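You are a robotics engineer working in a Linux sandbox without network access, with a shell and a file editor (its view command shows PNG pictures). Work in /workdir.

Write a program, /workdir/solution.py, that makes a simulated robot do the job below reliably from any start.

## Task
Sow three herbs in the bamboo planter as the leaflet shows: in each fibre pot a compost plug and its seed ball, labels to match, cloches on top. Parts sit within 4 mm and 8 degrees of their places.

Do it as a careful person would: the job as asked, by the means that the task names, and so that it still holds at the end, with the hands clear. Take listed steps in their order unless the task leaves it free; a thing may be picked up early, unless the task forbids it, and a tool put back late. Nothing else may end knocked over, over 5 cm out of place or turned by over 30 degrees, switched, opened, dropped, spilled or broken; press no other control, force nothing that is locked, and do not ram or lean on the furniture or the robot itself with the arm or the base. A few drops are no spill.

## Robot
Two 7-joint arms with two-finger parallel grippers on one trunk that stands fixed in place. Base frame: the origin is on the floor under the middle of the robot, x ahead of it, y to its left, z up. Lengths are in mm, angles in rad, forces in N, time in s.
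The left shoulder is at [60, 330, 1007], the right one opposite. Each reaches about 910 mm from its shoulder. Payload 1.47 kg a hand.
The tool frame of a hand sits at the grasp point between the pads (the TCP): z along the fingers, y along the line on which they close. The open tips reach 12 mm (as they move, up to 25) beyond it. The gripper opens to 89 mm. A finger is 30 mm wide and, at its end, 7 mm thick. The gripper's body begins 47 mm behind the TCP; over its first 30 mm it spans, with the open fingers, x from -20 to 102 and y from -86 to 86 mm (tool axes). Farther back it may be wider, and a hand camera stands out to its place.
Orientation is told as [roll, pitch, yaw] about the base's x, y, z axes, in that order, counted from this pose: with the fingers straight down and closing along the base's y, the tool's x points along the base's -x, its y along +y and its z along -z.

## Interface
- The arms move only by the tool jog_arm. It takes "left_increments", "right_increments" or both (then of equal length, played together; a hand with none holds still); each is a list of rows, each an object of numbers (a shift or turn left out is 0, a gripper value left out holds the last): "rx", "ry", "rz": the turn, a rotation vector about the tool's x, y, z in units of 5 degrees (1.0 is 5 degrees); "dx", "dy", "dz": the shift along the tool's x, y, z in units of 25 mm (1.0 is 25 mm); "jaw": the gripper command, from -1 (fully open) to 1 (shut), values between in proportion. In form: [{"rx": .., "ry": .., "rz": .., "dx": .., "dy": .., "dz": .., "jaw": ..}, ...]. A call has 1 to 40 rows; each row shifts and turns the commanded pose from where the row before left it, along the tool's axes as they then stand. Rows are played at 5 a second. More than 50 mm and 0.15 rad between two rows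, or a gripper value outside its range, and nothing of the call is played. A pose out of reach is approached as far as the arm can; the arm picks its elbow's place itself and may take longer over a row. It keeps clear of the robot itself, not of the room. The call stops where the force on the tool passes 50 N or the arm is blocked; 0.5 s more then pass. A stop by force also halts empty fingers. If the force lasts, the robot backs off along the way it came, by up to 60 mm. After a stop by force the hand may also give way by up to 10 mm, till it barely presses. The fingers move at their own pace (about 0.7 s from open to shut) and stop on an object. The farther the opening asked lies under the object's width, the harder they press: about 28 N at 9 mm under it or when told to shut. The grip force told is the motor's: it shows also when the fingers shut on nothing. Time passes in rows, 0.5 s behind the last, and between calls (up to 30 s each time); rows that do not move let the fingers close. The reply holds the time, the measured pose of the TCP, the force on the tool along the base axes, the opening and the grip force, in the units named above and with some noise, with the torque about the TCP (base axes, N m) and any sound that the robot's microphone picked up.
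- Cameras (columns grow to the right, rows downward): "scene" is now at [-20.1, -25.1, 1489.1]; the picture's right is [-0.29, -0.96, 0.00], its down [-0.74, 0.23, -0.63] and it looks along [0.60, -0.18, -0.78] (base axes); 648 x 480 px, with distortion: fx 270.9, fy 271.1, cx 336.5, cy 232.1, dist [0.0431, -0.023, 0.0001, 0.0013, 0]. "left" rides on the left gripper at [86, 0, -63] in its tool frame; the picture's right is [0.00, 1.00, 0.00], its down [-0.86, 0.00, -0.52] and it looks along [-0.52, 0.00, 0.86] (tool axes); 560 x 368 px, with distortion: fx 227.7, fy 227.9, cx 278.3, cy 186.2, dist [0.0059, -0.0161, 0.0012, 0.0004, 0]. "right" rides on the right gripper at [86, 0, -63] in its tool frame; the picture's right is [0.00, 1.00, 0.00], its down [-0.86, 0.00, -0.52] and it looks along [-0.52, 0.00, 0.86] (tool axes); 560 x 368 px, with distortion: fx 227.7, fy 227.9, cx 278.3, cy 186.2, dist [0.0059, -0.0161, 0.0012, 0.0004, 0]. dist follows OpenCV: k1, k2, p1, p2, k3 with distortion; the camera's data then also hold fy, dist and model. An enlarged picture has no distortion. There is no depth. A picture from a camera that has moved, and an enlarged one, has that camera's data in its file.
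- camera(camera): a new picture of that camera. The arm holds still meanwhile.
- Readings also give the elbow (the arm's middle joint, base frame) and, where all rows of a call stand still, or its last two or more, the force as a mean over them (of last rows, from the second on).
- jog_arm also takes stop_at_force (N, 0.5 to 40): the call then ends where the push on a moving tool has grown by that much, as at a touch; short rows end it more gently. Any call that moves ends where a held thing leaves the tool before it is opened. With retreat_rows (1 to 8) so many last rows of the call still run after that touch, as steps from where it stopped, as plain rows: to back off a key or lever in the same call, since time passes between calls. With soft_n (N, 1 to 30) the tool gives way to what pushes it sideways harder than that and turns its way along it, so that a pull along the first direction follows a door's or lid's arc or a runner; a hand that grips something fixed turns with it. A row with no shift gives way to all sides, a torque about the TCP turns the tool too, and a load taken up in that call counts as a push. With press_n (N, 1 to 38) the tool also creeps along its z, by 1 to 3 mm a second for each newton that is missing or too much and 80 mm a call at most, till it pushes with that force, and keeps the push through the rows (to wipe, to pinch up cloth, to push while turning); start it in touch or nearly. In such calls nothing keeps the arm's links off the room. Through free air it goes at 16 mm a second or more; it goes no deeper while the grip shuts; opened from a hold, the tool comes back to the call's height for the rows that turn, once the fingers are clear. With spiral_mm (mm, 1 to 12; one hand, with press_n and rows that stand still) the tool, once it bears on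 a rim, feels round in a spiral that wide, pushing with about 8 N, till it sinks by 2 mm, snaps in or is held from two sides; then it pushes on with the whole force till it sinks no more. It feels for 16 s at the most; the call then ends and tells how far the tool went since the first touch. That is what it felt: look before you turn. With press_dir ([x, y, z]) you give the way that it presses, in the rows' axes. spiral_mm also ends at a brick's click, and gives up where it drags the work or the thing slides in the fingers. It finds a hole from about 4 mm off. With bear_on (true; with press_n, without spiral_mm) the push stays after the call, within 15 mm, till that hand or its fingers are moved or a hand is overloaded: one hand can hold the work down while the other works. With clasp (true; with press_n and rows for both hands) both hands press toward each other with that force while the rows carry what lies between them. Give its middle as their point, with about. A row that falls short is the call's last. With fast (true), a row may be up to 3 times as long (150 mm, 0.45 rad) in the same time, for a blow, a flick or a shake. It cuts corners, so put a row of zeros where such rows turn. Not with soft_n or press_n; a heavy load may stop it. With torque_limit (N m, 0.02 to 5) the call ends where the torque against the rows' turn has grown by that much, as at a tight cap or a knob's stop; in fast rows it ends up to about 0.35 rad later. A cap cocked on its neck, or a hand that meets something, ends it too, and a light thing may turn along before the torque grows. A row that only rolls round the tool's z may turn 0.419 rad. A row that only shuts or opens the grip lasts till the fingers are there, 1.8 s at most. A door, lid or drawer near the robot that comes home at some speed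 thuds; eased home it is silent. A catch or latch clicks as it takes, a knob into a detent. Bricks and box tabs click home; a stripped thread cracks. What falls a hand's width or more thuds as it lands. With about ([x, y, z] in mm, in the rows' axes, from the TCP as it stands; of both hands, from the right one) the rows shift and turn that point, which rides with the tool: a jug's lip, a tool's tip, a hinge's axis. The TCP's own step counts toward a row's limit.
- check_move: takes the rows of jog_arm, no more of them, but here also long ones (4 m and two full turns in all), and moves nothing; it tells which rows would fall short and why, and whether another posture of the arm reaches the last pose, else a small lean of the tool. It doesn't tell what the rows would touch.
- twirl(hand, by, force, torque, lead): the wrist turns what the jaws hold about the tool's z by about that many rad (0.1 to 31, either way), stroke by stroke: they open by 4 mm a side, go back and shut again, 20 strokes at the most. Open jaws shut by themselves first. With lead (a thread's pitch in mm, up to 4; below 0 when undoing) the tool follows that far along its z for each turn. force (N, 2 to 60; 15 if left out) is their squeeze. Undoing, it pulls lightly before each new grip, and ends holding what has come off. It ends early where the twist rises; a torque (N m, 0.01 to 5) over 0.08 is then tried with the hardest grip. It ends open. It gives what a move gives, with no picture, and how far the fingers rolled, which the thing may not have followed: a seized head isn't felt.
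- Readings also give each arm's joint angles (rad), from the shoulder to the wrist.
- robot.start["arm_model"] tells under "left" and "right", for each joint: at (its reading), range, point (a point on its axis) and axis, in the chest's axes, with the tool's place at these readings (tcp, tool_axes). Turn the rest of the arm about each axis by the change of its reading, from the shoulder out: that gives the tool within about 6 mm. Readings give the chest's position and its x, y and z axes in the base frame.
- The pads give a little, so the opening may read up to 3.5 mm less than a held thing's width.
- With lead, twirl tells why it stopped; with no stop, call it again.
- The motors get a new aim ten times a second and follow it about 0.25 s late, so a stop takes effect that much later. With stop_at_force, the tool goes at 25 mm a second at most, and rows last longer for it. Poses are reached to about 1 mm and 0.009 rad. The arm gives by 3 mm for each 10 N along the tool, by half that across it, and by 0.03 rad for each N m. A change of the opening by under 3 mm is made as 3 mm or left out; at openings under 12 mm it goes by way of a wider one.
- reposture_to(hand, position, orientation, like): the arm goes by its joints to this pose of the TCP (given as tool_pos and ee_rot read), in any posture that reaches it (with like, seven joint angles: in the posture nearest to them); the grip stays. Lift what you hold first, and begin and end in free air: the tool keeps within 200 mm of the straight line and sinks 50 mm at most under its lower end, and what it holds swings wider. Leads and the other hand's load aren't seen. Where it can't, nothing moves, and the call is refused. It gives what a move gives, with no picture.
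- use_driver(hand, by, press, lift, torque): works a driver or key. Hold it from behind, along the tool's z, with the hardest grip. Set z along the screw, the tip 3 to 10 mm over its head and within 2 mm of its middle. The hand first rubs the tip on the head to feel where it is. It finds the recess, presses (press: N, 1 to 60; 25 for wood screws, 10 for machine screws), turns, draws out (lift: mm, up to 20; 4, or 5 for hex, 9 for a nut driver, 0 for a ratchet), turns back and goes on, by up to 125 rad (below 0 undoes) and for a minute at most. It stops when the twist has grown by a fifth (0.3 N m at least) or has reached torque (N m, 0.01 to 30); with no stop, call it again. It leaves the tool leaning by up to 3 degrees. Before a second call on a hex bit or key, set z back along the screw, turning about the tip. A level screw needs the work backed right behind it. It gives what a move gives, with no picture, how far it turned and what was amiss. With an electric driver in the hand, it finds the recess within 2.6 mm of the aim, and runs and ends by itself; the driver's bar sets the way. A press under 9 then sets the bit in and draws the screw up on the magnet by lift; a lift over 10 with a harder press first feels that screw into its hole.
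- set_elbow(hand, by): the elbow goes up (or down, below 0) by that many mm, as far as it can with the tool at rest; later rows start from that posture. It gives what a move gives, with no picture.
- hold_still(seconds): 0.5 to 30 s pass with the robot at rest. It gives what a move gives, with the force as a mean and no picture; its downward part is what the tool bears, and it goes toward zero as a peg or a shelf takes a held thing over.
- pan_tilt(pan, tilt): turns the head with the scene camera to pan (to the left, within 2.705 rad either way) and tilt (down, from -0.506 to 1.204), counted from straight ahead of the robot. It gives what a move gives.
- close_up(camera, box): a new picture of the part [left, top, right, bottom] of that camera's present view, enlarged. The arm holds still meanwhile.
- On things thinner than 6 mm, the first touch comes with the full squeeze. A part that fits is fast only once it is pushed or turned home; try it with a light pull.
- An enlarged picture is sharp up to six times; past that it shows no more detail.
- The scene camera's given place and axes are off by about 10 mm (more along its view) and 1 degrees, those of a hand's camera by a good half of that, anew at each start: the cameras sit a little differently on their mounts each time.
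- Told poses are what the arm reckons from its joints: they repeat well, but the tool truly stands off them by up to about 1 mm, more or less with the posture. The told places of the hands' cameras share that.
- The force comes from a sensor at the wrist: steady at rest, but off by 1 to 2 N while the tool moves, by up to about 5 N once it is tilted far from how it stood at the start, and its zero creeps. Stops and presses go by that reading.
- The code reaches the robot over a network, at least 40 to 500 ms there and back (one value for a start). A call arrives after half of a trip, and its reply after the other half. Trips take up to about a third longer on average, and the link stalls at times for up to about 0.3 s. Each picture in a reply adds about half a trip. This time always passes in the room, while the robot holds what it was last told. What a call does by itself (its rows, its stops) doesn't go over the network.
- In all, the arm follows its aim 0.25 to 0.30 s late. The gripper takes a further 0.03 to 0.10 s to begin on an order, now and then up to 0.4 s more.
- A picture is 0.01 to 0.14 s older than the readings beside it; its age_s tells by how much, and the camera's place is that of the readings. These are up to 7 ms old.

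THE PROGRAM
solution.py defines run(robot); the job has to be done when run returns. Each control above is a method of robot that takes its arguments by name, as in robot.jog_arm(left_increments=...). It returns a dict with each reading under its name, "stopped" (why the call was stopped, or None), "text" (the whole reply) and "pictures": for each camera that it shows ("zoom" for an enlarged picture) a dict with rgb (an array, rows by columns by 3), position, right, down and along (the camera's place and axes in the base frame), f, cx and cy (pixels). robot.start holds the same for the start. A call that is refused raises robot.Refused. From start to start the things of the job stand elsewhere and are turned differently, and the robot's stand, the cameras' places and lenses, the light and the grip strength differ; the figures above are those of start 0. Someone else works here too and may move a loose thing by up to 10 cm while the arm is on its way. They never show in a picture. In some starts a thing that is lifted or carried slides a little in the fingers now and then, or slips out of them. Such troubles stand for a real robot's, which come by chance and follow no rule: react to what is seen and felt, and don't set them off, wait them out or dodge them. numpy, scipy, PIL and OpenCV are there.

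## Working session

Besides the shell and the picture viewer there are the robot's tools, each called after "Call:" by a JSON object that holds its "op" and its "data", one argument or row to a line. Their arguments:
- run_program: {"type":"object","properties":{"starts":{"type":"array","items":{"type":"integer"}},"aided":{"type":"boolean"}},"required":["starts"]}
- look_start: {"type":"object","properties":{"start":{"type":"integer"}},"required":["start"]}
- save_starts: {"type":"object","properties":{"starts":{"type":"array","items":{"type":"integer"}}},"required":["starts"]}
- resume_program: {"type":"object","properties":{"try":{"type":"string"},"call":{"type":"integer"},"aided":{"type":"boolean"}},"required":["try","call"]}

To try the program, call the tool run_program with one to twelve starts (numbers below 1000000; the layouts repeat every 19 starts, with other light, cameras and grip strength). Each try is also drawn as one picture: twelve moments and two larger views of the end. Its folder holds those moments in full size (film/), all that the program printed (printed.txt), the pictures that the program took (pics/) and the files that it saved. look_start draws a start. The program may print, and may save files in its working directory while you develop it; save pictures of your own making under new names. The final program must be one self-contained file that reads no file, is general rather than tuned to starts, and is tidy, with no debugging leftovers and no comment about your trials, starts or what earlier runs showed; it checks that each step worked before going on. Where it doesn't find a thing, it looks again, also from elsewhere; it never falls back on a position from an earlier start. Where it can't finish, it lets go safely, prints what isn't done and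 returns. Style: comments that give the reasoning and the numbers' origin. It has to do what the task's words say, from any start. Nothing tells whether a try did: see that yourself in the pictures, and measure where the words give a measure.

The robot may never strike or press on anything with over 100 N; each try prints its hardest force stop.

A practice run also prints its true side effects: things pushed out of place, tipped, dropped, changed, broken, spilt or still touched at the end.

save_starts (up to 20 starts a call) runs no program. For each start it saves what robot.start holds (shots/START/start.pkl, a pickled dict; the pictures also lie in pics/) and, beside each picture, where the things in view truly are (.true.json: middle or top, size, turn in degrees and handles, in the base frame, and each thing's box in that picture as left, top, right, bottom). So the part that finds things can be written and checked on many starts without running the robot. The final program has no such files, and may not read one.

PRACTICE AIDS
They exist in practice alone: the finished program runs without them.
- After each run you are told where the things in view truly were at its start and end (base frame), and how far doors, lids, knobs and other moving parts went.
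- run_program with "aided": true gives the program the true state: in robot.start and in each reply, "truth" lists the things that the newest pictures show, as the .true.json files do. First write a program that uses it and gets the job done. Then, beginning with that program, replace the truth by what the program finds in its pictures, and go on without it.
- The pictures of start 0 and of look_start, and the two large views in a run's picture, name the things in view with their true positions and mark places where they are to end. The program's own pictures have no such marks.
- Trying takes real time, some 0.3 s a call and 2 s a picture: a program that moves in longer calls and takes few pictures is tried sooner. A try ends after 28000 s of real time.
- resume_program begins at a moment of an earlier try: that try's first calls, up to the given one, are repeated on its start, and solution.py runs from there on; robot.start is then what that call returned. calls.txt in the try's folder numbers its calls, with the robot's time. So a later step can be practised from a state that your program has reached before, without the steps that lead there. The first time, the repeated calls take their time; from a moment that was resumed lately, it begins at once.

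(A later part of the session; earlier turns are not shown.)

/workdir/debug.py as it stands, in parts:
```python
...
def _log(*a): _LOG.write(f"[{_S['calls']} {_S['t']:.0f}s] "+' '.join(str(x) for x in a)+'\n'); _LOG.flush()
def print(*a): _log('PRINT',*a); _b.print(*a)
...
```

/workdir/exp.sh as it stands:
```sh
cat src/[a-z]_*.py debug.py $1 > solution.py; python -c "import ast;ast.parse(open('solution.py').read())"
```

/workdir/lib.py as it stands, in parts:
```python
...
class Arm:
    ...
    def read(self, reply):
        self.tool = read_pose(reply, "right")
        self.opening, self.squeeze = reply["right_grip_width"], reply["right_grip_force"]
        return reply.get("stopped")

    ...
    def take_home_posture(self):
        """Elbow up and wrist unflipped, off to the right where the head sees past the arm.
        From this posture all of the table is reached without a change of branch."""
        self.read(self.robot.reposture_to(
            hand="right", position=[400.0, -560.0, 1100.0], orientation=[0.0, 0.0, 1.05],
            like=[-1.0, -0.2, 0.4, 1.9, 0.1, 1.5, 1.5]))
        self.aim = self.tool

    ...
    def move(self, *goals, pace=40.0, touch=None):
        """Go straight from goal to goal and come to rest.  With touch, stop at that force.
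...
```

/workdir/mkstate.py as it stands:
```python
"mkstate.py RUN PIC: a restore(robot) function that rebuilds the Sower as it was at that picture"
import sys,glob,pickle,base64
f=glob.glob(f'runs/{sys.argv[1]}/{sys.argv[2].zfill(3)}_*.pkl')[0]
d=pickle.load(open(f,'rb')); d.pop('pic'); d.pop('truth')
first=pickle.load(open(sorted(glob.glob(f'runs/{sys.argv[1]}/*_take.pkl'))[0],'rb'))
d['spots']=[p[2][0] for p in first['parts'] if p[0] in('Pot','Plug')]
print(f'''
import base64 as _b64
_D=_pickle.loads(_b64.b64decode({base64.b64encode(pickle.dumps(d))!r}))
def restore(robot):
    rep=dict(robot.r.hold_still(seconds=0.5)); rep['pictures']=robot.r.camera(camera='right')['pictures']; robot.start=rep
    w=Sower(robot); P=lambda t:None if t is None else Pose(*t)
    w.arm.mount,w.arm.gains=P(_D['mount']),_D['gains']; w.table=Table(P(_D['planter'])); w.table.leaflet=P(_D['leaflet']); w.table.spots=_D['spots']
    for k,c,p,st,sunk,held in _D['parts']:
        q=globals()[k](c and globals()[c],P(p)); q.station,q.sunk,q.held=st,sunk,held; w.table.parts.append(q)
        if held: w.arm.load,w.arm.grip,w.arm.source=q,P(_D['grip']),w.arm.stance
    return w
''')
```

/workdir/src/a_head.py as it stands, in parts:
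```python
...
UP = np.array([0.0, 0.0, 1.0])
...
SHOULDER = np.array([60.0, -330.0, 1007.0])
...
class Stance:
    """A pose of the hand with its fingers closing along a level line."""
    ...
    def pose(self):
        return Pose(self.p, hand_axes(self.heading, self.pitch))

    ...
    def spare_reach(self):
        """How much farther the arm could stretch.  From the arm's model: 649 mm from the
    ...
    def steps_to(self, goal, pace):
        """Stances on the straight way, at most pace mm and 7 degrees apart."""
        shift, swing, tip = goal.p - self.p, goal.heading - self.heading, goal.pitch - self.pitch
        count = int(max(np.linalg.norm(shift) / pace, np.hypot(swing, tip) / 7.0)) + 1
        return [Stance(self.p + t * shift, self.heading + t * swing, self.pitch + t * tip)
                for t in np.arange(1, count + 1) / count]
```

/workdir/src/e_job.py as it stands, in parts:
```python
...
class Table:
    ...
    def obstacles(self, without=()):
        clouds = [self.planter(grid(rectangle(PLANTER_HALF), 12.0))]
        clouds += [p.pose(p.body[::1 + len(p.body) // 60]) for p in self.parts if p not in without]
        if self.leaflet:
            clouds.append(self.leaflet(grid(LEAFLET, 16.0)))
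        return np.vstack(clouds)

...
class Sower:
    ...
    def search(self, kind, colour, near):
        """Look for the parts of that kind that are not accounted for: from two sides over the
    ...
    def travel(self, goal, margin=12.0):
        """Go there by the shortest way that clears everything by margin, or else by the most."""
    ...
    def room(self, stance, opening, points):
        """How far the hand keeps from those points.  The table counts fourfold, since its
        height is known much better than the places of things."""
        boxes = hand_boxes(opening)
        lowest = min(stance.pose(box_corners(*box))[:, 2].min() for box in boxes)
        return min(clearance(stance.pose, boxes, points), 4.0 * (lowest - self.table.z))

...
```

Call:
{"op": "resume_program", "data": {
  "try": "023_start1",
  "call": 100,
  "aided": true
}}

```text
start 1: the program ran to its end; ended at 285 s after 55 calls; force stops 0; side effects: none; picture: runs/025_start1/film.png
truly, at the start (base frame, mm): bamboo planter middle [675.0, -230.0, 757.0], turned -47.0 degrees; fibre pot middle [362.0, -131.0, 769.0], turned -35.0 degrees; compost plug middle [315.0, -64.0, 761.0], turned -23.0 degrees; red seed ball middle [555.0, -277.0, 761.0], turned -31.0 degrees; red basil label middle [649.0, -365.0, 794.0], turned -45.0 degrees; clear cloche middle [747.0, -478.0, 780.0], turned -50.0 degrees; fibre pot middle [450.0, -68.0, 769.0], turned -31.0 degrees; compost plug middle [389.0, -17.0, 761.0], turned -42.0 degrees; yellow seed ball middle [470.0, -225.0, 761.0], turned -31.0 degrees; yellow dill label middle [684.0, -401.0, 794.0], turned -45.0 degrees; clear cloche middle [818.0, -401.0, 780.0], turned -51.0 degrees; fibre pot middle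 [550.0, -27.0, 769.0], turned -31.0 degrees; compost plug middle [479.0, 78.0, 761.0], turned -43.0 degrees; blue seed ball middle [512.0, -251.0, 761.0], turned -31.0 degrees; blue parsley label middle [614.0, -330.0, 794.0], turned -45.0 degrees; clear cloche middle [842.0, -550.0, 780.0], turned -50.0 degrees
truly, at the end (base frame, mm): bamboo planter middle [675.0, -230.0, 757.0], turned -47.0 degrees; fibre pot middle [609.0, -173.0, 777.0], turned -34.0 degrees; compost plug middle [608.0, -173.0, 772.0], turned -25.0 degrees; red seed ball middle [555.0, -277.0, 761.0], turned -31.0 degrees; red basil label middle [649.0, -365.0, 794.0], turned -45.0 degrees; clear cloche middle [747.0, -478.0, 780.0], turned -50.0 degrees; fibre pot middle [667.0, -237.0, 777.0], turned -31.0 degrees; compost plug middle [731.0, -302.0, 772.0], turned -34.0 degrees; yellow seed ball middle [470.0, -225.0, 761.0], turned -31.0 degrees; yellow dill label middle [684.0, -401.0, 794.0], turned -45.0 degrees; clear cloche middle [818.0, -401.0, 780.0], turned -51.0 degrees; fibre pot middle [728.0, -302.0, 777.0], turned -30.0 degrees; compost plug middle [666.0, -239.0, 772.0], turned -42.0 degrees; blue seed ball middle [512.0, -251.0, 761.0], turned -31.0 degrees; blue parsley label middle [614.0, -330.0, 794.0], turned -45.0 degrees; clear cloche middle [842.0, -550.0, 780.0], turned -50.0 degrees
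```

```bash
cd /workdir && grep -E "MEAS|DRAG|reply|Trace|Error" runs/025_start1/log.txt | cut -c1-260
```

```text
[1 0s] MEAS plug [0.06 0.51] pot [ 0.86 -2.02] 0.3
[4 210s]    reply ["stopped in row 7 (right hand): the force on the tool changed by as much as was asked; the commanded pose now lies on the row's line, as far along as the tool go"] [606.5, -170.9, 819.0] [-0.9, 0.5, 1.0] 11.8
[5 212s] DRAG [-0.06 -0.51] went [-0.01  0.28  0.  ] [-1.7, 0.2, 3.8]
[9 217s] MEAS plug [ 1.07 -4.31] pot [ 0.78 -2.05] 0.4
[15 226s]    reply ["stopped in row 7 (right hand): the force on the tool changed by as much as was asked; the commanded pose now lies on the row's line, as far along as the tool go"] [604.0, -174.8, 818.9] [-0.3, 0.8, 0.5] 11.8
[16 229s] DRAG [-1.07  7.31] went [-0.87  6.97 -0.2 ] [-0.9, -0.6, 4.0]
[20 234s] MEAS plug [0.57 2.99] pot [0.26 1.34] 0.2
[23 239s]    reply ["stopped in row 7 (right hand): the force on the tool changed by as much as was asked; the commanded pose now lies on the row's line, as far along as the tool go"] [609.3, -169.5, 818.9] [-0.1, 0.5, 0.6] 12.5
[24 241s] DRAG [ 2.43 -2.99] went [ 1.99 -2.27 -0.2 ] [-0.1, 2.1, 3.2]
[28 246s] MEAS plug [2.94 0.75] pot [1.24 0.72] 0.3
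[31 251s]    reply ["stopped in row 7 (right hand): the force on the tool changed by as much as was asked; the commanded pose now lies on the row's line, as far along as the tool go"] [609.3, -173.0, 818.8] [0.2, 0.7, 1.0] 12.5
[32 254s] DRAG [-2.94 -0.75] went [-2.1  -0.78  0.  ] [0.6, 0.1, 3.4]
[36 258s] MEAS plug [ 0.58 -0.32] pot [1.27 0.74] 0.4
[39 264s]    reply ["stopped in row 7 (right hand): the force on the tool changed by as much as was asked; the commanded pose now lies on the row's line, as far along as the tool go"] [606.2, -171.7, 818.9] [-0.5, 0.4, 0.9] 12.5
[40 266s] DRAG [-0.58 -2.68] went [-0.3  -1.64  0.  ] [-0.2, 0.7, 4.8]
[44 271s] MEAS plug [ 0.39 -1.48] pot [1.28 0.72] 0.4
[48 277s]    reply ["stopped in row 7 (right hand): the force on the tool changed by as much as was asked; the commanded pose now lies on the row's line, as far along as the tool go"] [605.3, -173.2, 818.8] [-0.6, 0.9, 0.5] 12.5
[49 280s] DRAG [-0.39  1.48] went [ 0.18  1.07 -0.1 ] [-1.2, -0.1, 3.8]
[53 285s] MEAS plug [ 0.31 -0.46] pot [1.25 0.77] 0.3
```

```bash
cd /workdir && grep -E "  fit" runs/025_start1/log.txt | head -4 | cut -c1-200; cat > x_reach.py <<'E'

def _exp(robot):
    w=restore(robot); arm,table=w.arm,w.table
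    pts=table.obstacles()
    for d in (360,460,560,660):
        p=np.r_[SHOULDER[:2]+d*np.array([np.cos(.6),np.sin(.6)]),850.]
        for rel in (35,70,110,145,180,215,250,290,325):
            row=[]
            for pitch in (-35,60):
                s0=Stance(p+30*UP,34.4+rel,0); s=Stance(p,34.4+rel,pitch)
                if s.spare_reach()<5: row.append(f'{pitch}: far'); continue
                if min(w.room(x,44,pts) for x in [s0]+s0.steps_to(s,20))<15: row.append(f'{pitch}: room'); continue
                try: w.travel(s0)
                except Setback as e: row.append(f'{pitch}: travel {e} {np.round(_S["rep"]["right_joint angles"],1)}'); arm.take_home_posture(); continue
                ok=arm.move(s); rep=_S['rep']
                row.append(f'{pitch}: {"ok " if ok else "BAD"} e{np.linalg.norm(arm.tool.p-s.p):.0f} a{np.degrees(Rotation.from_matrix(arm.tool.R@s.pose.R.T).magnitude()):.0f} elbow z {rep["right_elbow"][2]:.0f} q {np.round(rep["right_joint angles"],1)}')
                arm.move(s0)
            _log('REACH',d,rel,' | '.join(row))
_run=_exp
E
(python mkstate.py 023_start1 30; cat x_reach.py) > x_tmp.py; sh exp.sh x_tmp.py
```

```text
[1 0s]   fit 1 compost plug m 0.49 seen 1.00 d [ 0.39 -2.49 -0.  ] tilt 0.1 | est-true [-0.49  3.33 -0.07] tilt 0
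[1 0s]   fit 1 fibre pot m 0.91 seen 1.00 d [ 0.88 -1.86  0.02] tilt 0.3 | est-true [-1.81  1.33 -0.04] tilt 0
[9 217s]   fit 2 compost plug m 0.81 seen 1.00 d [ 0.74 -4.37  0.07] tilt 0.9 | est-true [-2.46  0.95  0.  ] tilt 0
[9 217s]   fit 2 fibre pot m 0.90 seen 1.00 d [ 0.72 -1.87  0.03] tilt 0.4 | est-true [-2.01  1.7  -0.03] tilt 0
```

Call:
{"op": "resume_program", "data": {
  "try": "023_start1",
  "call": 100,
  "aided": true
}}

```text
start 1: the program ran to its end; ended at 575 s after 133 calls; force stops 0; side effects: none; picture: runs/026_start1/film.png
truly, at the start (base frame, mm): bamboo planter middle [675.0, -230.0, 757.0], turned -47.0 degrees; fibre pot middle [362.0, -131.0, 769.0], turned -35.0 degrees; compost plug middle [315.0, -64.0, 761.0], turned -23.0 degrees; red seed ball middle [555.0, -277.0, 761.0], turned -31.0 degrees; red basil label middle [649.0, -365.0, 794.0], turned -45.0 degrees; clear cloche middle [747.0, -478.0, 780.0], turned -50.0 degrees; fibre pot middle [450.0, -68.0, 769.0], turned -31.0 degrees; compost plug middle [389.0, -17.0, 761.0], turned -42.0 degrees; yellow seed ball middle [470.0, -225.0, 761.0], turned -31.0 degrees; yellow dill label middle [684.0, -401.0, 794.0], turned -45.0 degrees; clear cloche middle [818.0, -401.0, 780.0], turned -51.0 degrees; fibre pot middle [550.0, -27.0, 769.0], turned -31.0 degrees; compost plug middle [479.0, 78.0, 761.0], turned -43.0 degrees; blue seed ball middle [512.0, -251.0, 761.0], turned -31.0 degrees; blue parsley label middle [614.0, -330.0, 794.0], turned -45.0 degrees; clear cloche middle [842.0, -550.0, 780.0], turned -50.0 degrees
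truly, at the end (base frame, mm): bamboo planter middle [675.0, -230.0, 757.0], turned -47.0 degrees; fibre pot middle [607.0, -175.0, 777.0], turned -34.0 degrees; compost plug middle [605.0, -177.0, 772.0], turned -25.0 degrees; red seed ball middle [555.0, -277.0, 761.0], turned -31.0 degrees; red basil label middle [649.0, -365.0, 794.0], turned -45.0 degrees; clear cloche middle [747.0, -478.0, 780.0], turned -50.0 degrees; fibre pot middle [667.0, -237.0, 777.0], turned -31.0 degrees; compost plug middle [731.0, -302.0, 772.0], turned -34.0 degrees; yellow seed ball middle [470.0, -225.0, 761.0], turned -31.0 degrees; yellow dill label middle [684.0, -401.0, 794.0], turned -45.0 degrees; clear cloche middle [818.0, -401.0, 780.0], turned -51.0 degrees; fibre pot middle [728.0, -302.0, 777.0], turned -30.0 degrees; compost plug middle [666.0, -239.0, 772.0], turned -42.0 degrees; blue seed ball middle [512.0, -251.0, 761.0], turned -31.0 degrees; blue parsley label middle [614.0, -330.0, 794.0], turned -45.0 degrees; clear cloche middle [842.0, -550.0, 780.0], turned -50.0 degrees
```

```bash
cd /workdir && grep -E "REACH|reply|Trace|Error" runs/026_start1/log.txt | cut -c1-240
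```

```text
[5 219s] REACH 360 35 -35: ok  e1 a0 elbow z 1295 q [-0.1 -0.4  0.6  2.8  1.4  0.6  1.2] | 60: ok  e1 a0 elbow z 1170 q [-1.5 -0.9  2.2  1.8  0.1  1.7  2.4]
[10 233s] REACH 360 70 -35: ok  e1 a0 elbow z 1304 q [-0.2 -0.2  0.5  2.6  1.   0.9  0.9] | 60: ok  e1 a0 elbow z 1208 q [-1.1 -0.7  2.1  2.1 -0.2  1.3  2.3]
[15 247s] REACH 360 110 -35: ok  e0 a0 elbow z 1294 q [-0.2  0.1  0.5  2.3  0.5  1.1  0.7] | 60: ok  e0 a0 elbow z 1188 q [-0.5 -0.9  1.7  2.7 -0.2  0.6  2. ]
[20 262s] REACH 360 145 -35: ok  e0 a0 elbow z 1276 q [-0.   0.3  0.5  2.1  0.2  1.3  0.4] | 60: ok  e1 a0 elbow z 1303 q [ 0.6 -0.2  0.3  2.9 -1.8  0.8  2.6]
[25 276s] REACH 360 180 -35: ok  e1 a0 elbow z 1269 q [ 1.1  0.3 -0.5  2.   0.1  1.4 -0.1] | 60: ok  e1 a0 elbow z 1250 q [ 0.2  0.4  0.4  3.1  0.  -1.4 -0.2]
[30 290s] REACH 360 215 -35: ok  e0 a0 elbow z 1276 q [ 1.2  0.3 -0.5  2.1 -0.2  1.3 -0.4] | 60: ok  e0 a0 elbow z 1152 q [ 1.6 -1.  -1.8  3.1 -0.2 -0.2 -1.3]
[35 303s] REACH 360 250 -35: ok  e1 a0 elbow z 1294 q [ 1.3  0.1 -0.4  2.3 -0.5  1.2 -0.7] | 60: ok  e1 a0 elbow z 1198 q [ 1.7 -0.8 -1.7  2.7  0.3  0.6 -2. ]
[40 317s] REACH 360 290 -35: ok  e0 a0 elbow z 1304 q [ 1.2 -0.2 -0.3  2.6 -0.9  0.9 -0.9] | 60: ok  e1 a0 elbow z 1233 q [ 1.   0.6 -0.9  2.1  0.9  1.8 -2.9]
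[45 330s] REACH 360 325 -35: ok  e1 a0 elbow z 1299 q [ 1.1 -0.3 -0.4  2.8 -1.4  0.5 -1.2] | 60: ok  e0 a0 elbow z 1210 q [ 0.8  0.7 -0.5  1.7  0.5  1.9 -3.1]
[51 352s] REACH 460 35 -35: ok  e1 a0 elbow z 1299 q [ 0.8  0.  -0.2  2.5  1.3  0.4  1.3] | 60: ok  e1 a0 elbow z 1136 q [ 0.9  0.9 -0.2  1.2 -0.3  2.   2.7]
[56 366s] REACH 460 70 -35: ok  e0 a0 elbow z 1290 q [ 0.5  0.1 -0.1  2.3  0.9  0.8  1. ] | 60: ok  e0 a0 elbow z 1210 q [ 1.1  0.6 -0.2  1.7 -0.6  1.6  2.5]
[61 380s] REACH 460 110 -35: ok  e0 a0 elbow z 1261 q [ 0.4  0.4 -0.1  1.9  0.6  1.3  0.7] | 60: ok  e0 a0 elbow z 1272 q [ 1.   0.3 -0.   2.3 -1.2  1.2  2.5]
[66 393s] REACH 460 145 -35: ok  e1 a0 elbow z 1232 q [ 0.5  0.5 -0.1  1.7  0.3  1.5  0.3] | 60: ok  e1 a0 elbow z 1297 q [ 0.8  0.1  0.1  2.6 -2.   0.8  2.6]
[71 407s] REACH 460 180 -35: ok  e1 a0 elbow z 1217 q [ 0.7  0.6 -0.1  1.5  0.   1.6 -0. ] | 60: ok  e0 a0 elbow z 1256 q [ 0.7  0.4 -0.1  2.8 -0.  -1.1  0. ]
[76 420s] REACH 460 215 -35: ok  e0 a0 elbow z 1233 q [ 0.8  0.5 -0.   1.7 -0.3  1.5 -0.4] | 60: ok  e1 a0 elbow z 1296 q [ 0.5  0.1 -0.1  2.6  2.   0.8 -2.6]
[81 434s] REACH 460 250 -35: ok  e0 a0 elbow z 1262 q [ 0.8  0.4  0.   2.  -0.5  1.2 -0.7] | 60: ok  e0 a0 elbow z 1272 q [ 0.2  0.3 -0.   2.3  1.2  1.2 -2.5]
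[86 448s] REACH 460 290 -35: ok  e1 a0 elbow z 1290 q [ 0.7  0.1  0.1  2.3 -0.9  0.8 -1. ] | 60: ok  e1 a0 elbow z 1211 q [ 0.2  0.6  0.1  1.7  0.7  1.6 -2.5]
[91 461s] REACH 460 325 -35: ok  e0 a0 elbow z 1299 q [ 0.5  0.   0.1  2.5 -1.3  0.4 -1.3] | 60: ok  e1 a0 elbow z 1137 q [ 0.3  0.9  0.1  1.2  0.3  2.  -2.7]
[95 476s] REACH 560 35 -35: ok  e0 a0 elbow z 1274 q [ 0.7  0.3 -0.2  2.2  1.2  0.4  1.4] | 60: far
[100 490s] REACH 560 70 -35: ok  e0 a0 elbow z 1255 q [ 0.5  0.4 -0.1  1.9  0.9  0.9  1.1] | 60: ok  e0 a0 elbow z 1118 q [ 1.2  1.  -0.5  1.2 -0.4  1.6  2.2]
[105 504s] REACH 560 110 -35: ok  e0 a0 elbow z 1204 q [ 0.4  0.7 -0.1  1.5  0.6  1.4  0.8] | 60: ok  e0 a0 elbow z 1222 q [ 1.4  0.6 -0.6  1.9 -0.9  0.9  2.2]
[110 517s] REACH 560 145 -35: ok  e1 a0 elbow z 1137 q [ 0.5  0.9 -0.   1.   0.3  1.8  0.5] | 60: ok  e0 a0 elbow z 1256 q [ 1.6  0.4 -0.8  2.2 -1.9  0.4  2.6]
[113 526s] REACH 560 180 -35: far | 60: ok  e0 a0 elbow z 1237 q [ 0.5  0.5  0.1  2.5  0.  -0.9 -0.1]
[118 540s] REACH 560 215 -35: ok  e0 a0 elbow z 1138 q [ 0.8  0.9 -0.1  1.  -0.2  1.8 -0.5] | 60: ok  e1 a0 elbow z 1268 q [ 0.1  0.3  0.4  2.2  1.9  0.6 -2.6]
[123 553s] REACH 560 250 -35: ok  e0 a0 elbow z 1204 q [ 0.8  0.7 -0.   1.5 -0.5  1.4 -0.8] | 60: ok  e0 a0 elbow z 1230 q [-0.1  0.6  0.4  1.9  1.1  1.  -2.3]
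[128 567s] REACH 560 290 -35: ok  e1 a0 elbow z 1255 q [ 0.8  0.4  0.   1.9 -0.8  0.9 -1.2] | 60: ok  e1 a0 elbow z 1126 q [ 0.1  1.   0.4  1.2  0.5  1.7 -2.3]
[131 575s] REACH 560 325 -35: ok  e1 a0 elbow z 1274 q [ 0.7  0.3 -0.   2.2 -1.1  0.4 -1.5] | 60: far
[131 575s] REACH 660 35 -35: room | 60: far
[131 575s] REACH 660 70 -35: room | 60: far
[131 575s] REACH 660 110 -35: far | 60: room
[131 575s] REACH 660 145 -35: far | 60: room
[131 575s] REACH 660 180 -35: far | 60: room
[131 575s] REACH 660 215 -35: far | 60: room
[131 575s] REACH 660 250 -35: far | 60: room
[131 575s] REACH 660 290 -35: room | 60: far
[131 575s] REACH 660 325 -35: room | 60: far
```

```bash
cd /workdir && python - <<'E'
import glob,re,numpy as np
for f in sorted(glob.glob('runs/01[34]_*/log.txt')+glob.glob('runs/023_*/log.txt')):
    L=open(f).read().split('\n')
    for i,l in enumerate(L):
        if 'planter [' in l and i and '  fit' in L[i-1]:
            m=re.search(r'fit (\d+) (.*?) m ([\d.]+) seen ([\d.]+) d \[(.*?)\] tilt ([\d.]+).*tilt (\d+)',L[i-1])
            if not m: continue
            d=np.array(m.group(5).split(),float)
            if np.linalg.norm(d)>2.8 or int(m.group(7))>3 or float(m.group(3))<0.7: print(f[5:-8],L[i-1][:170])
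E
grep -h "slipped" runs/0*/printed.txt | sort | uniq -c; grep -l "slipped" runs/0*/printed.txt
```

```text
014_start5 [177 312s]   fit 50 red label m 1.00 seen 0.50 d [-3.65 -0.09  0.03] tilt 1.5 | est-true [-1.87 -0.07 -2.12] tilt 0
014_start5 [229 390s]   fit 64 blue label m 0.98 seen 0.48 d [-0.13 -0.67 -0.  ] tilt 0.3 | est-true [-3.09  2.98  0.09] tilt 5
014_start5 [234 396s]   fit 65 blue label m 0.98 seen 0.48 d [-0.27 -0.15 -0.  ] tilt 0.3 | est-true [-3.    3.13  0.11] tilt 5
014_start5 [239 402s]   fit 66 blue label m 0.98 seen 0.47 d [ 0.75  0.04 -0.  ] tilt 0.7 | est-true [-2.91  3.35  0.11] tilt 5
014_start5 [244 408s]   fit 67 blue label m 0.99 seen 0.49 d [ 1.35  0.05 -0.  ] tilt 0.8 | est-true [-2.72  1.86 -0.25] tilt 5
014_start5 [249 414s]   fit 68 blue label m 0.98 seen 0.50 d [ 0.18 -0.   -0.  ] tilt 0.3 | est-true [-2.68  2.15 -0.11] tilt 4
014_start5 [254 420s]   fit 69 blue label m 0.98 seen 0.48 d [-1.65 -0.23  0.01] tilt 0.8 | est-true [-3.03  3.16  0.32] tilt 4
014_start5 [276 456s]   fit 74 blue label m 0.98 seen 0.48 d [ 0.06 -0.6  -0.  ] tilt 0.5 | est-true [-5.01  4.33 -3.22] tilt 6
014_start5 [283 465s]   fit 75 blue label m 0.99 seen 0.49 d [ 0.82 -0.06 -0.  ] tilt 0.4 | est-true [-4.35  4.46 -2.87] tilt 5
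014_start5 [288 471s]   fit 76 blue label m 0.99 seen 0.49 d [ 0.52 -0.13  0.  ] tilt 0.7 | est-true [-4.86  4.22 -3.  ] tilt 5
014_start5 [298 483s]   fit 77 blue label m 0.98 seen 0.48 d [-0.73 -0.13  0.  ] tilt 0.5 | est-true [-4.71  5.03 -2.95] tilt 4
014_start5 [303 490s]   fit 78 blue label m 0.98 seen 0.50 d [1.64 0.12 0.  ] tilt 0.8 | est-true [-4.06  4.19 -2.42] tilt 4
014_start5 [308 496s]   fit 79 blue label m 0.98 seen 0.49 d [-0.08 -0.11 -0.  ] tilt 0.4 | est-true [-3.89  3.71 -2.83] tilt 4
014_start5 [330 532s]   fit 84 blue label m 0.98 seen 0.49 d [-1.25 -0.77 -0.  ] tilt 0.4 | est-true [-5.45  5.54 -3.02] tilt 6
014_start5 [337 541s]   fit 85 blue label m 0.99 seen 0.49 d [-0.43 -0.07  0.  ] tilt 0.5 | est-true [-5.5   6.03 -3.22] tilt 6
014_start5 [347 553s]   fit 86 blue label m 0.98 seen 0.50 d [1.62 0.06 0.01] tilt 1.1 | est-true [-4.74  5.33 -2.41] tilt 6
014_start5 [352 559s]   fit 87 blue label m 0.99 seen 0.52 d [ 1.65 -0.   -0.  ] tilt 0.9 | est-true [-4.17  3.99 -2.26] tilt 5
014_start5 [360 569s]   fit 88 blue label m 0.98 seen 0.51 d [-0.23 -0.09 -0.  ] tilt 0.5 | est-true [-4.54  4.63 -2.76] tilt 4
014_start5 [365 575s]   fit 89 blue label m 0.99 seen 0.52 d [ 0.55  0.09 -0.  ] tilt 0.7 | est-true [-3.91  3.9  -2.92] tilt 4
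014_start5 [392 618s]   fit 94 blue label m 0.98 seen 0.49 d [-1.43 -0.48 -0.  ] tilt 0.2 | est-true [-4.16  4.14 -1.97] tilt 6
014_start5 [397 624s]   fit 95 blue label m 0.98 seen 0.48 d [-0.27 -0.1   0.  ] tilt 0.5 | est-true [-4.38  5.28 -1.85] tilt 6
014_start5 [402 630s]   fit 96 blue label m 0.98 seen 0.48 d [ 0.16 -0.07 -0.  ] tilt 0.4 | est-true [-4.77  4.42 -1.66] tilt 6
014_start5 [407 636s]   fit 97 blue label m 0.98 seen 0.49 d [ 0.52 -0.01 -0.  ] tilt 0.2 | est-true [-4.56  4.55 -1.84] tilt 6
014_start5 [412 643s]   fit 98 blue label m 0.98 seen 0.49 d [ 0.68  0.04 -0.  ] tilt 0.5 | est-true [-4.76  4.57 -2.11] tilt 6
014_start5 [419 651s]   fit 99 blue label m 0.98 seen 0.49 d [ 0.26 -0.01 -0.  ] tilt 0.5 | est-true [-4.33  4.95 -2.34] tilt 5
014_start5 [441 688s]   fit 104 blue label m 0.99 seen 0.48 d [-1.04 -0.66 -0.  ] tilt 0.3 | est-true [-4.62  5.52 -3.4 ] tilt 6
014_start5 [446 694s]   fit 105 blue label m 0.98 seen 0.48 d [ 0.86 -0.05  0.  ] tilt 0.6 | est-true [-4.86  4.91 -3.61] tilt 6
014_start5 [456 706s]   fit 106 blue label m 0.98 seen 0.48 d [ 0.12 -0.01 -0.  ] tilt 0.4 | est-true [-4.58  4.88 -2.74] tilt 5
014_start5 [461 712s]   fit 107 blue label m 0.99 seen 0.49 d [ 0.91 -0.05  0.  ] tilt 0.6 | est-true [-4.59  5.22 -3.3 ] tilt 5
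014_start5 [466 718s]   fit 108 blue label m 0.98 seen 0.49 d [-0.02 -0.04 -0.  ] tilt 0.3 | est-true [-4.62  4.65 -3.29] tilt 5
014_start5 [472 726s]   fit 109 blue label m 0.98 seen 0.50 d [ 0.64  0.06 -0.  ] tilt 0.5 | est-true [-4.45  4.22 -3.26] tilt 5
014_start5 [496 766s]   fit 114 blue label m 0.98 seen 0.48 d [-2.54 -0.33  0.01] tilt 0.9 | est-true [-1.45  0.83 -3.32] tilt 5
023_start4 [68 134s]   fit 23 compost plug m 0.69 seen 0.78 d [0.5  2.06 0.15] tilt 0.6 | est-true [-2.05  0.48 -2.15] tilt 5
023_start4 [99 183s]   fit 31 compost plug m 0.61 seen 0.79 d [-0.38 -1.75  0.34] tilt 0.3 | est-true [-1.25  1.13 -2.03] tilt 6
      1 Station 1: the cloche slipped out of the fingers.
      1 Station 1: the fibre pot slipped out of the fingers.
      1 Station 2: the fibre pot slipped out of the fingers.
      1 Station 3: the blue label slipped out of the fingers.
      1 Station 3: the compost plug slipped out of the fingers.
runs/014_start1/printed.txt
runs/014_start4/printed.txt
runs/023_start12/printed.txt
runs/023_start14/printed.txt
```

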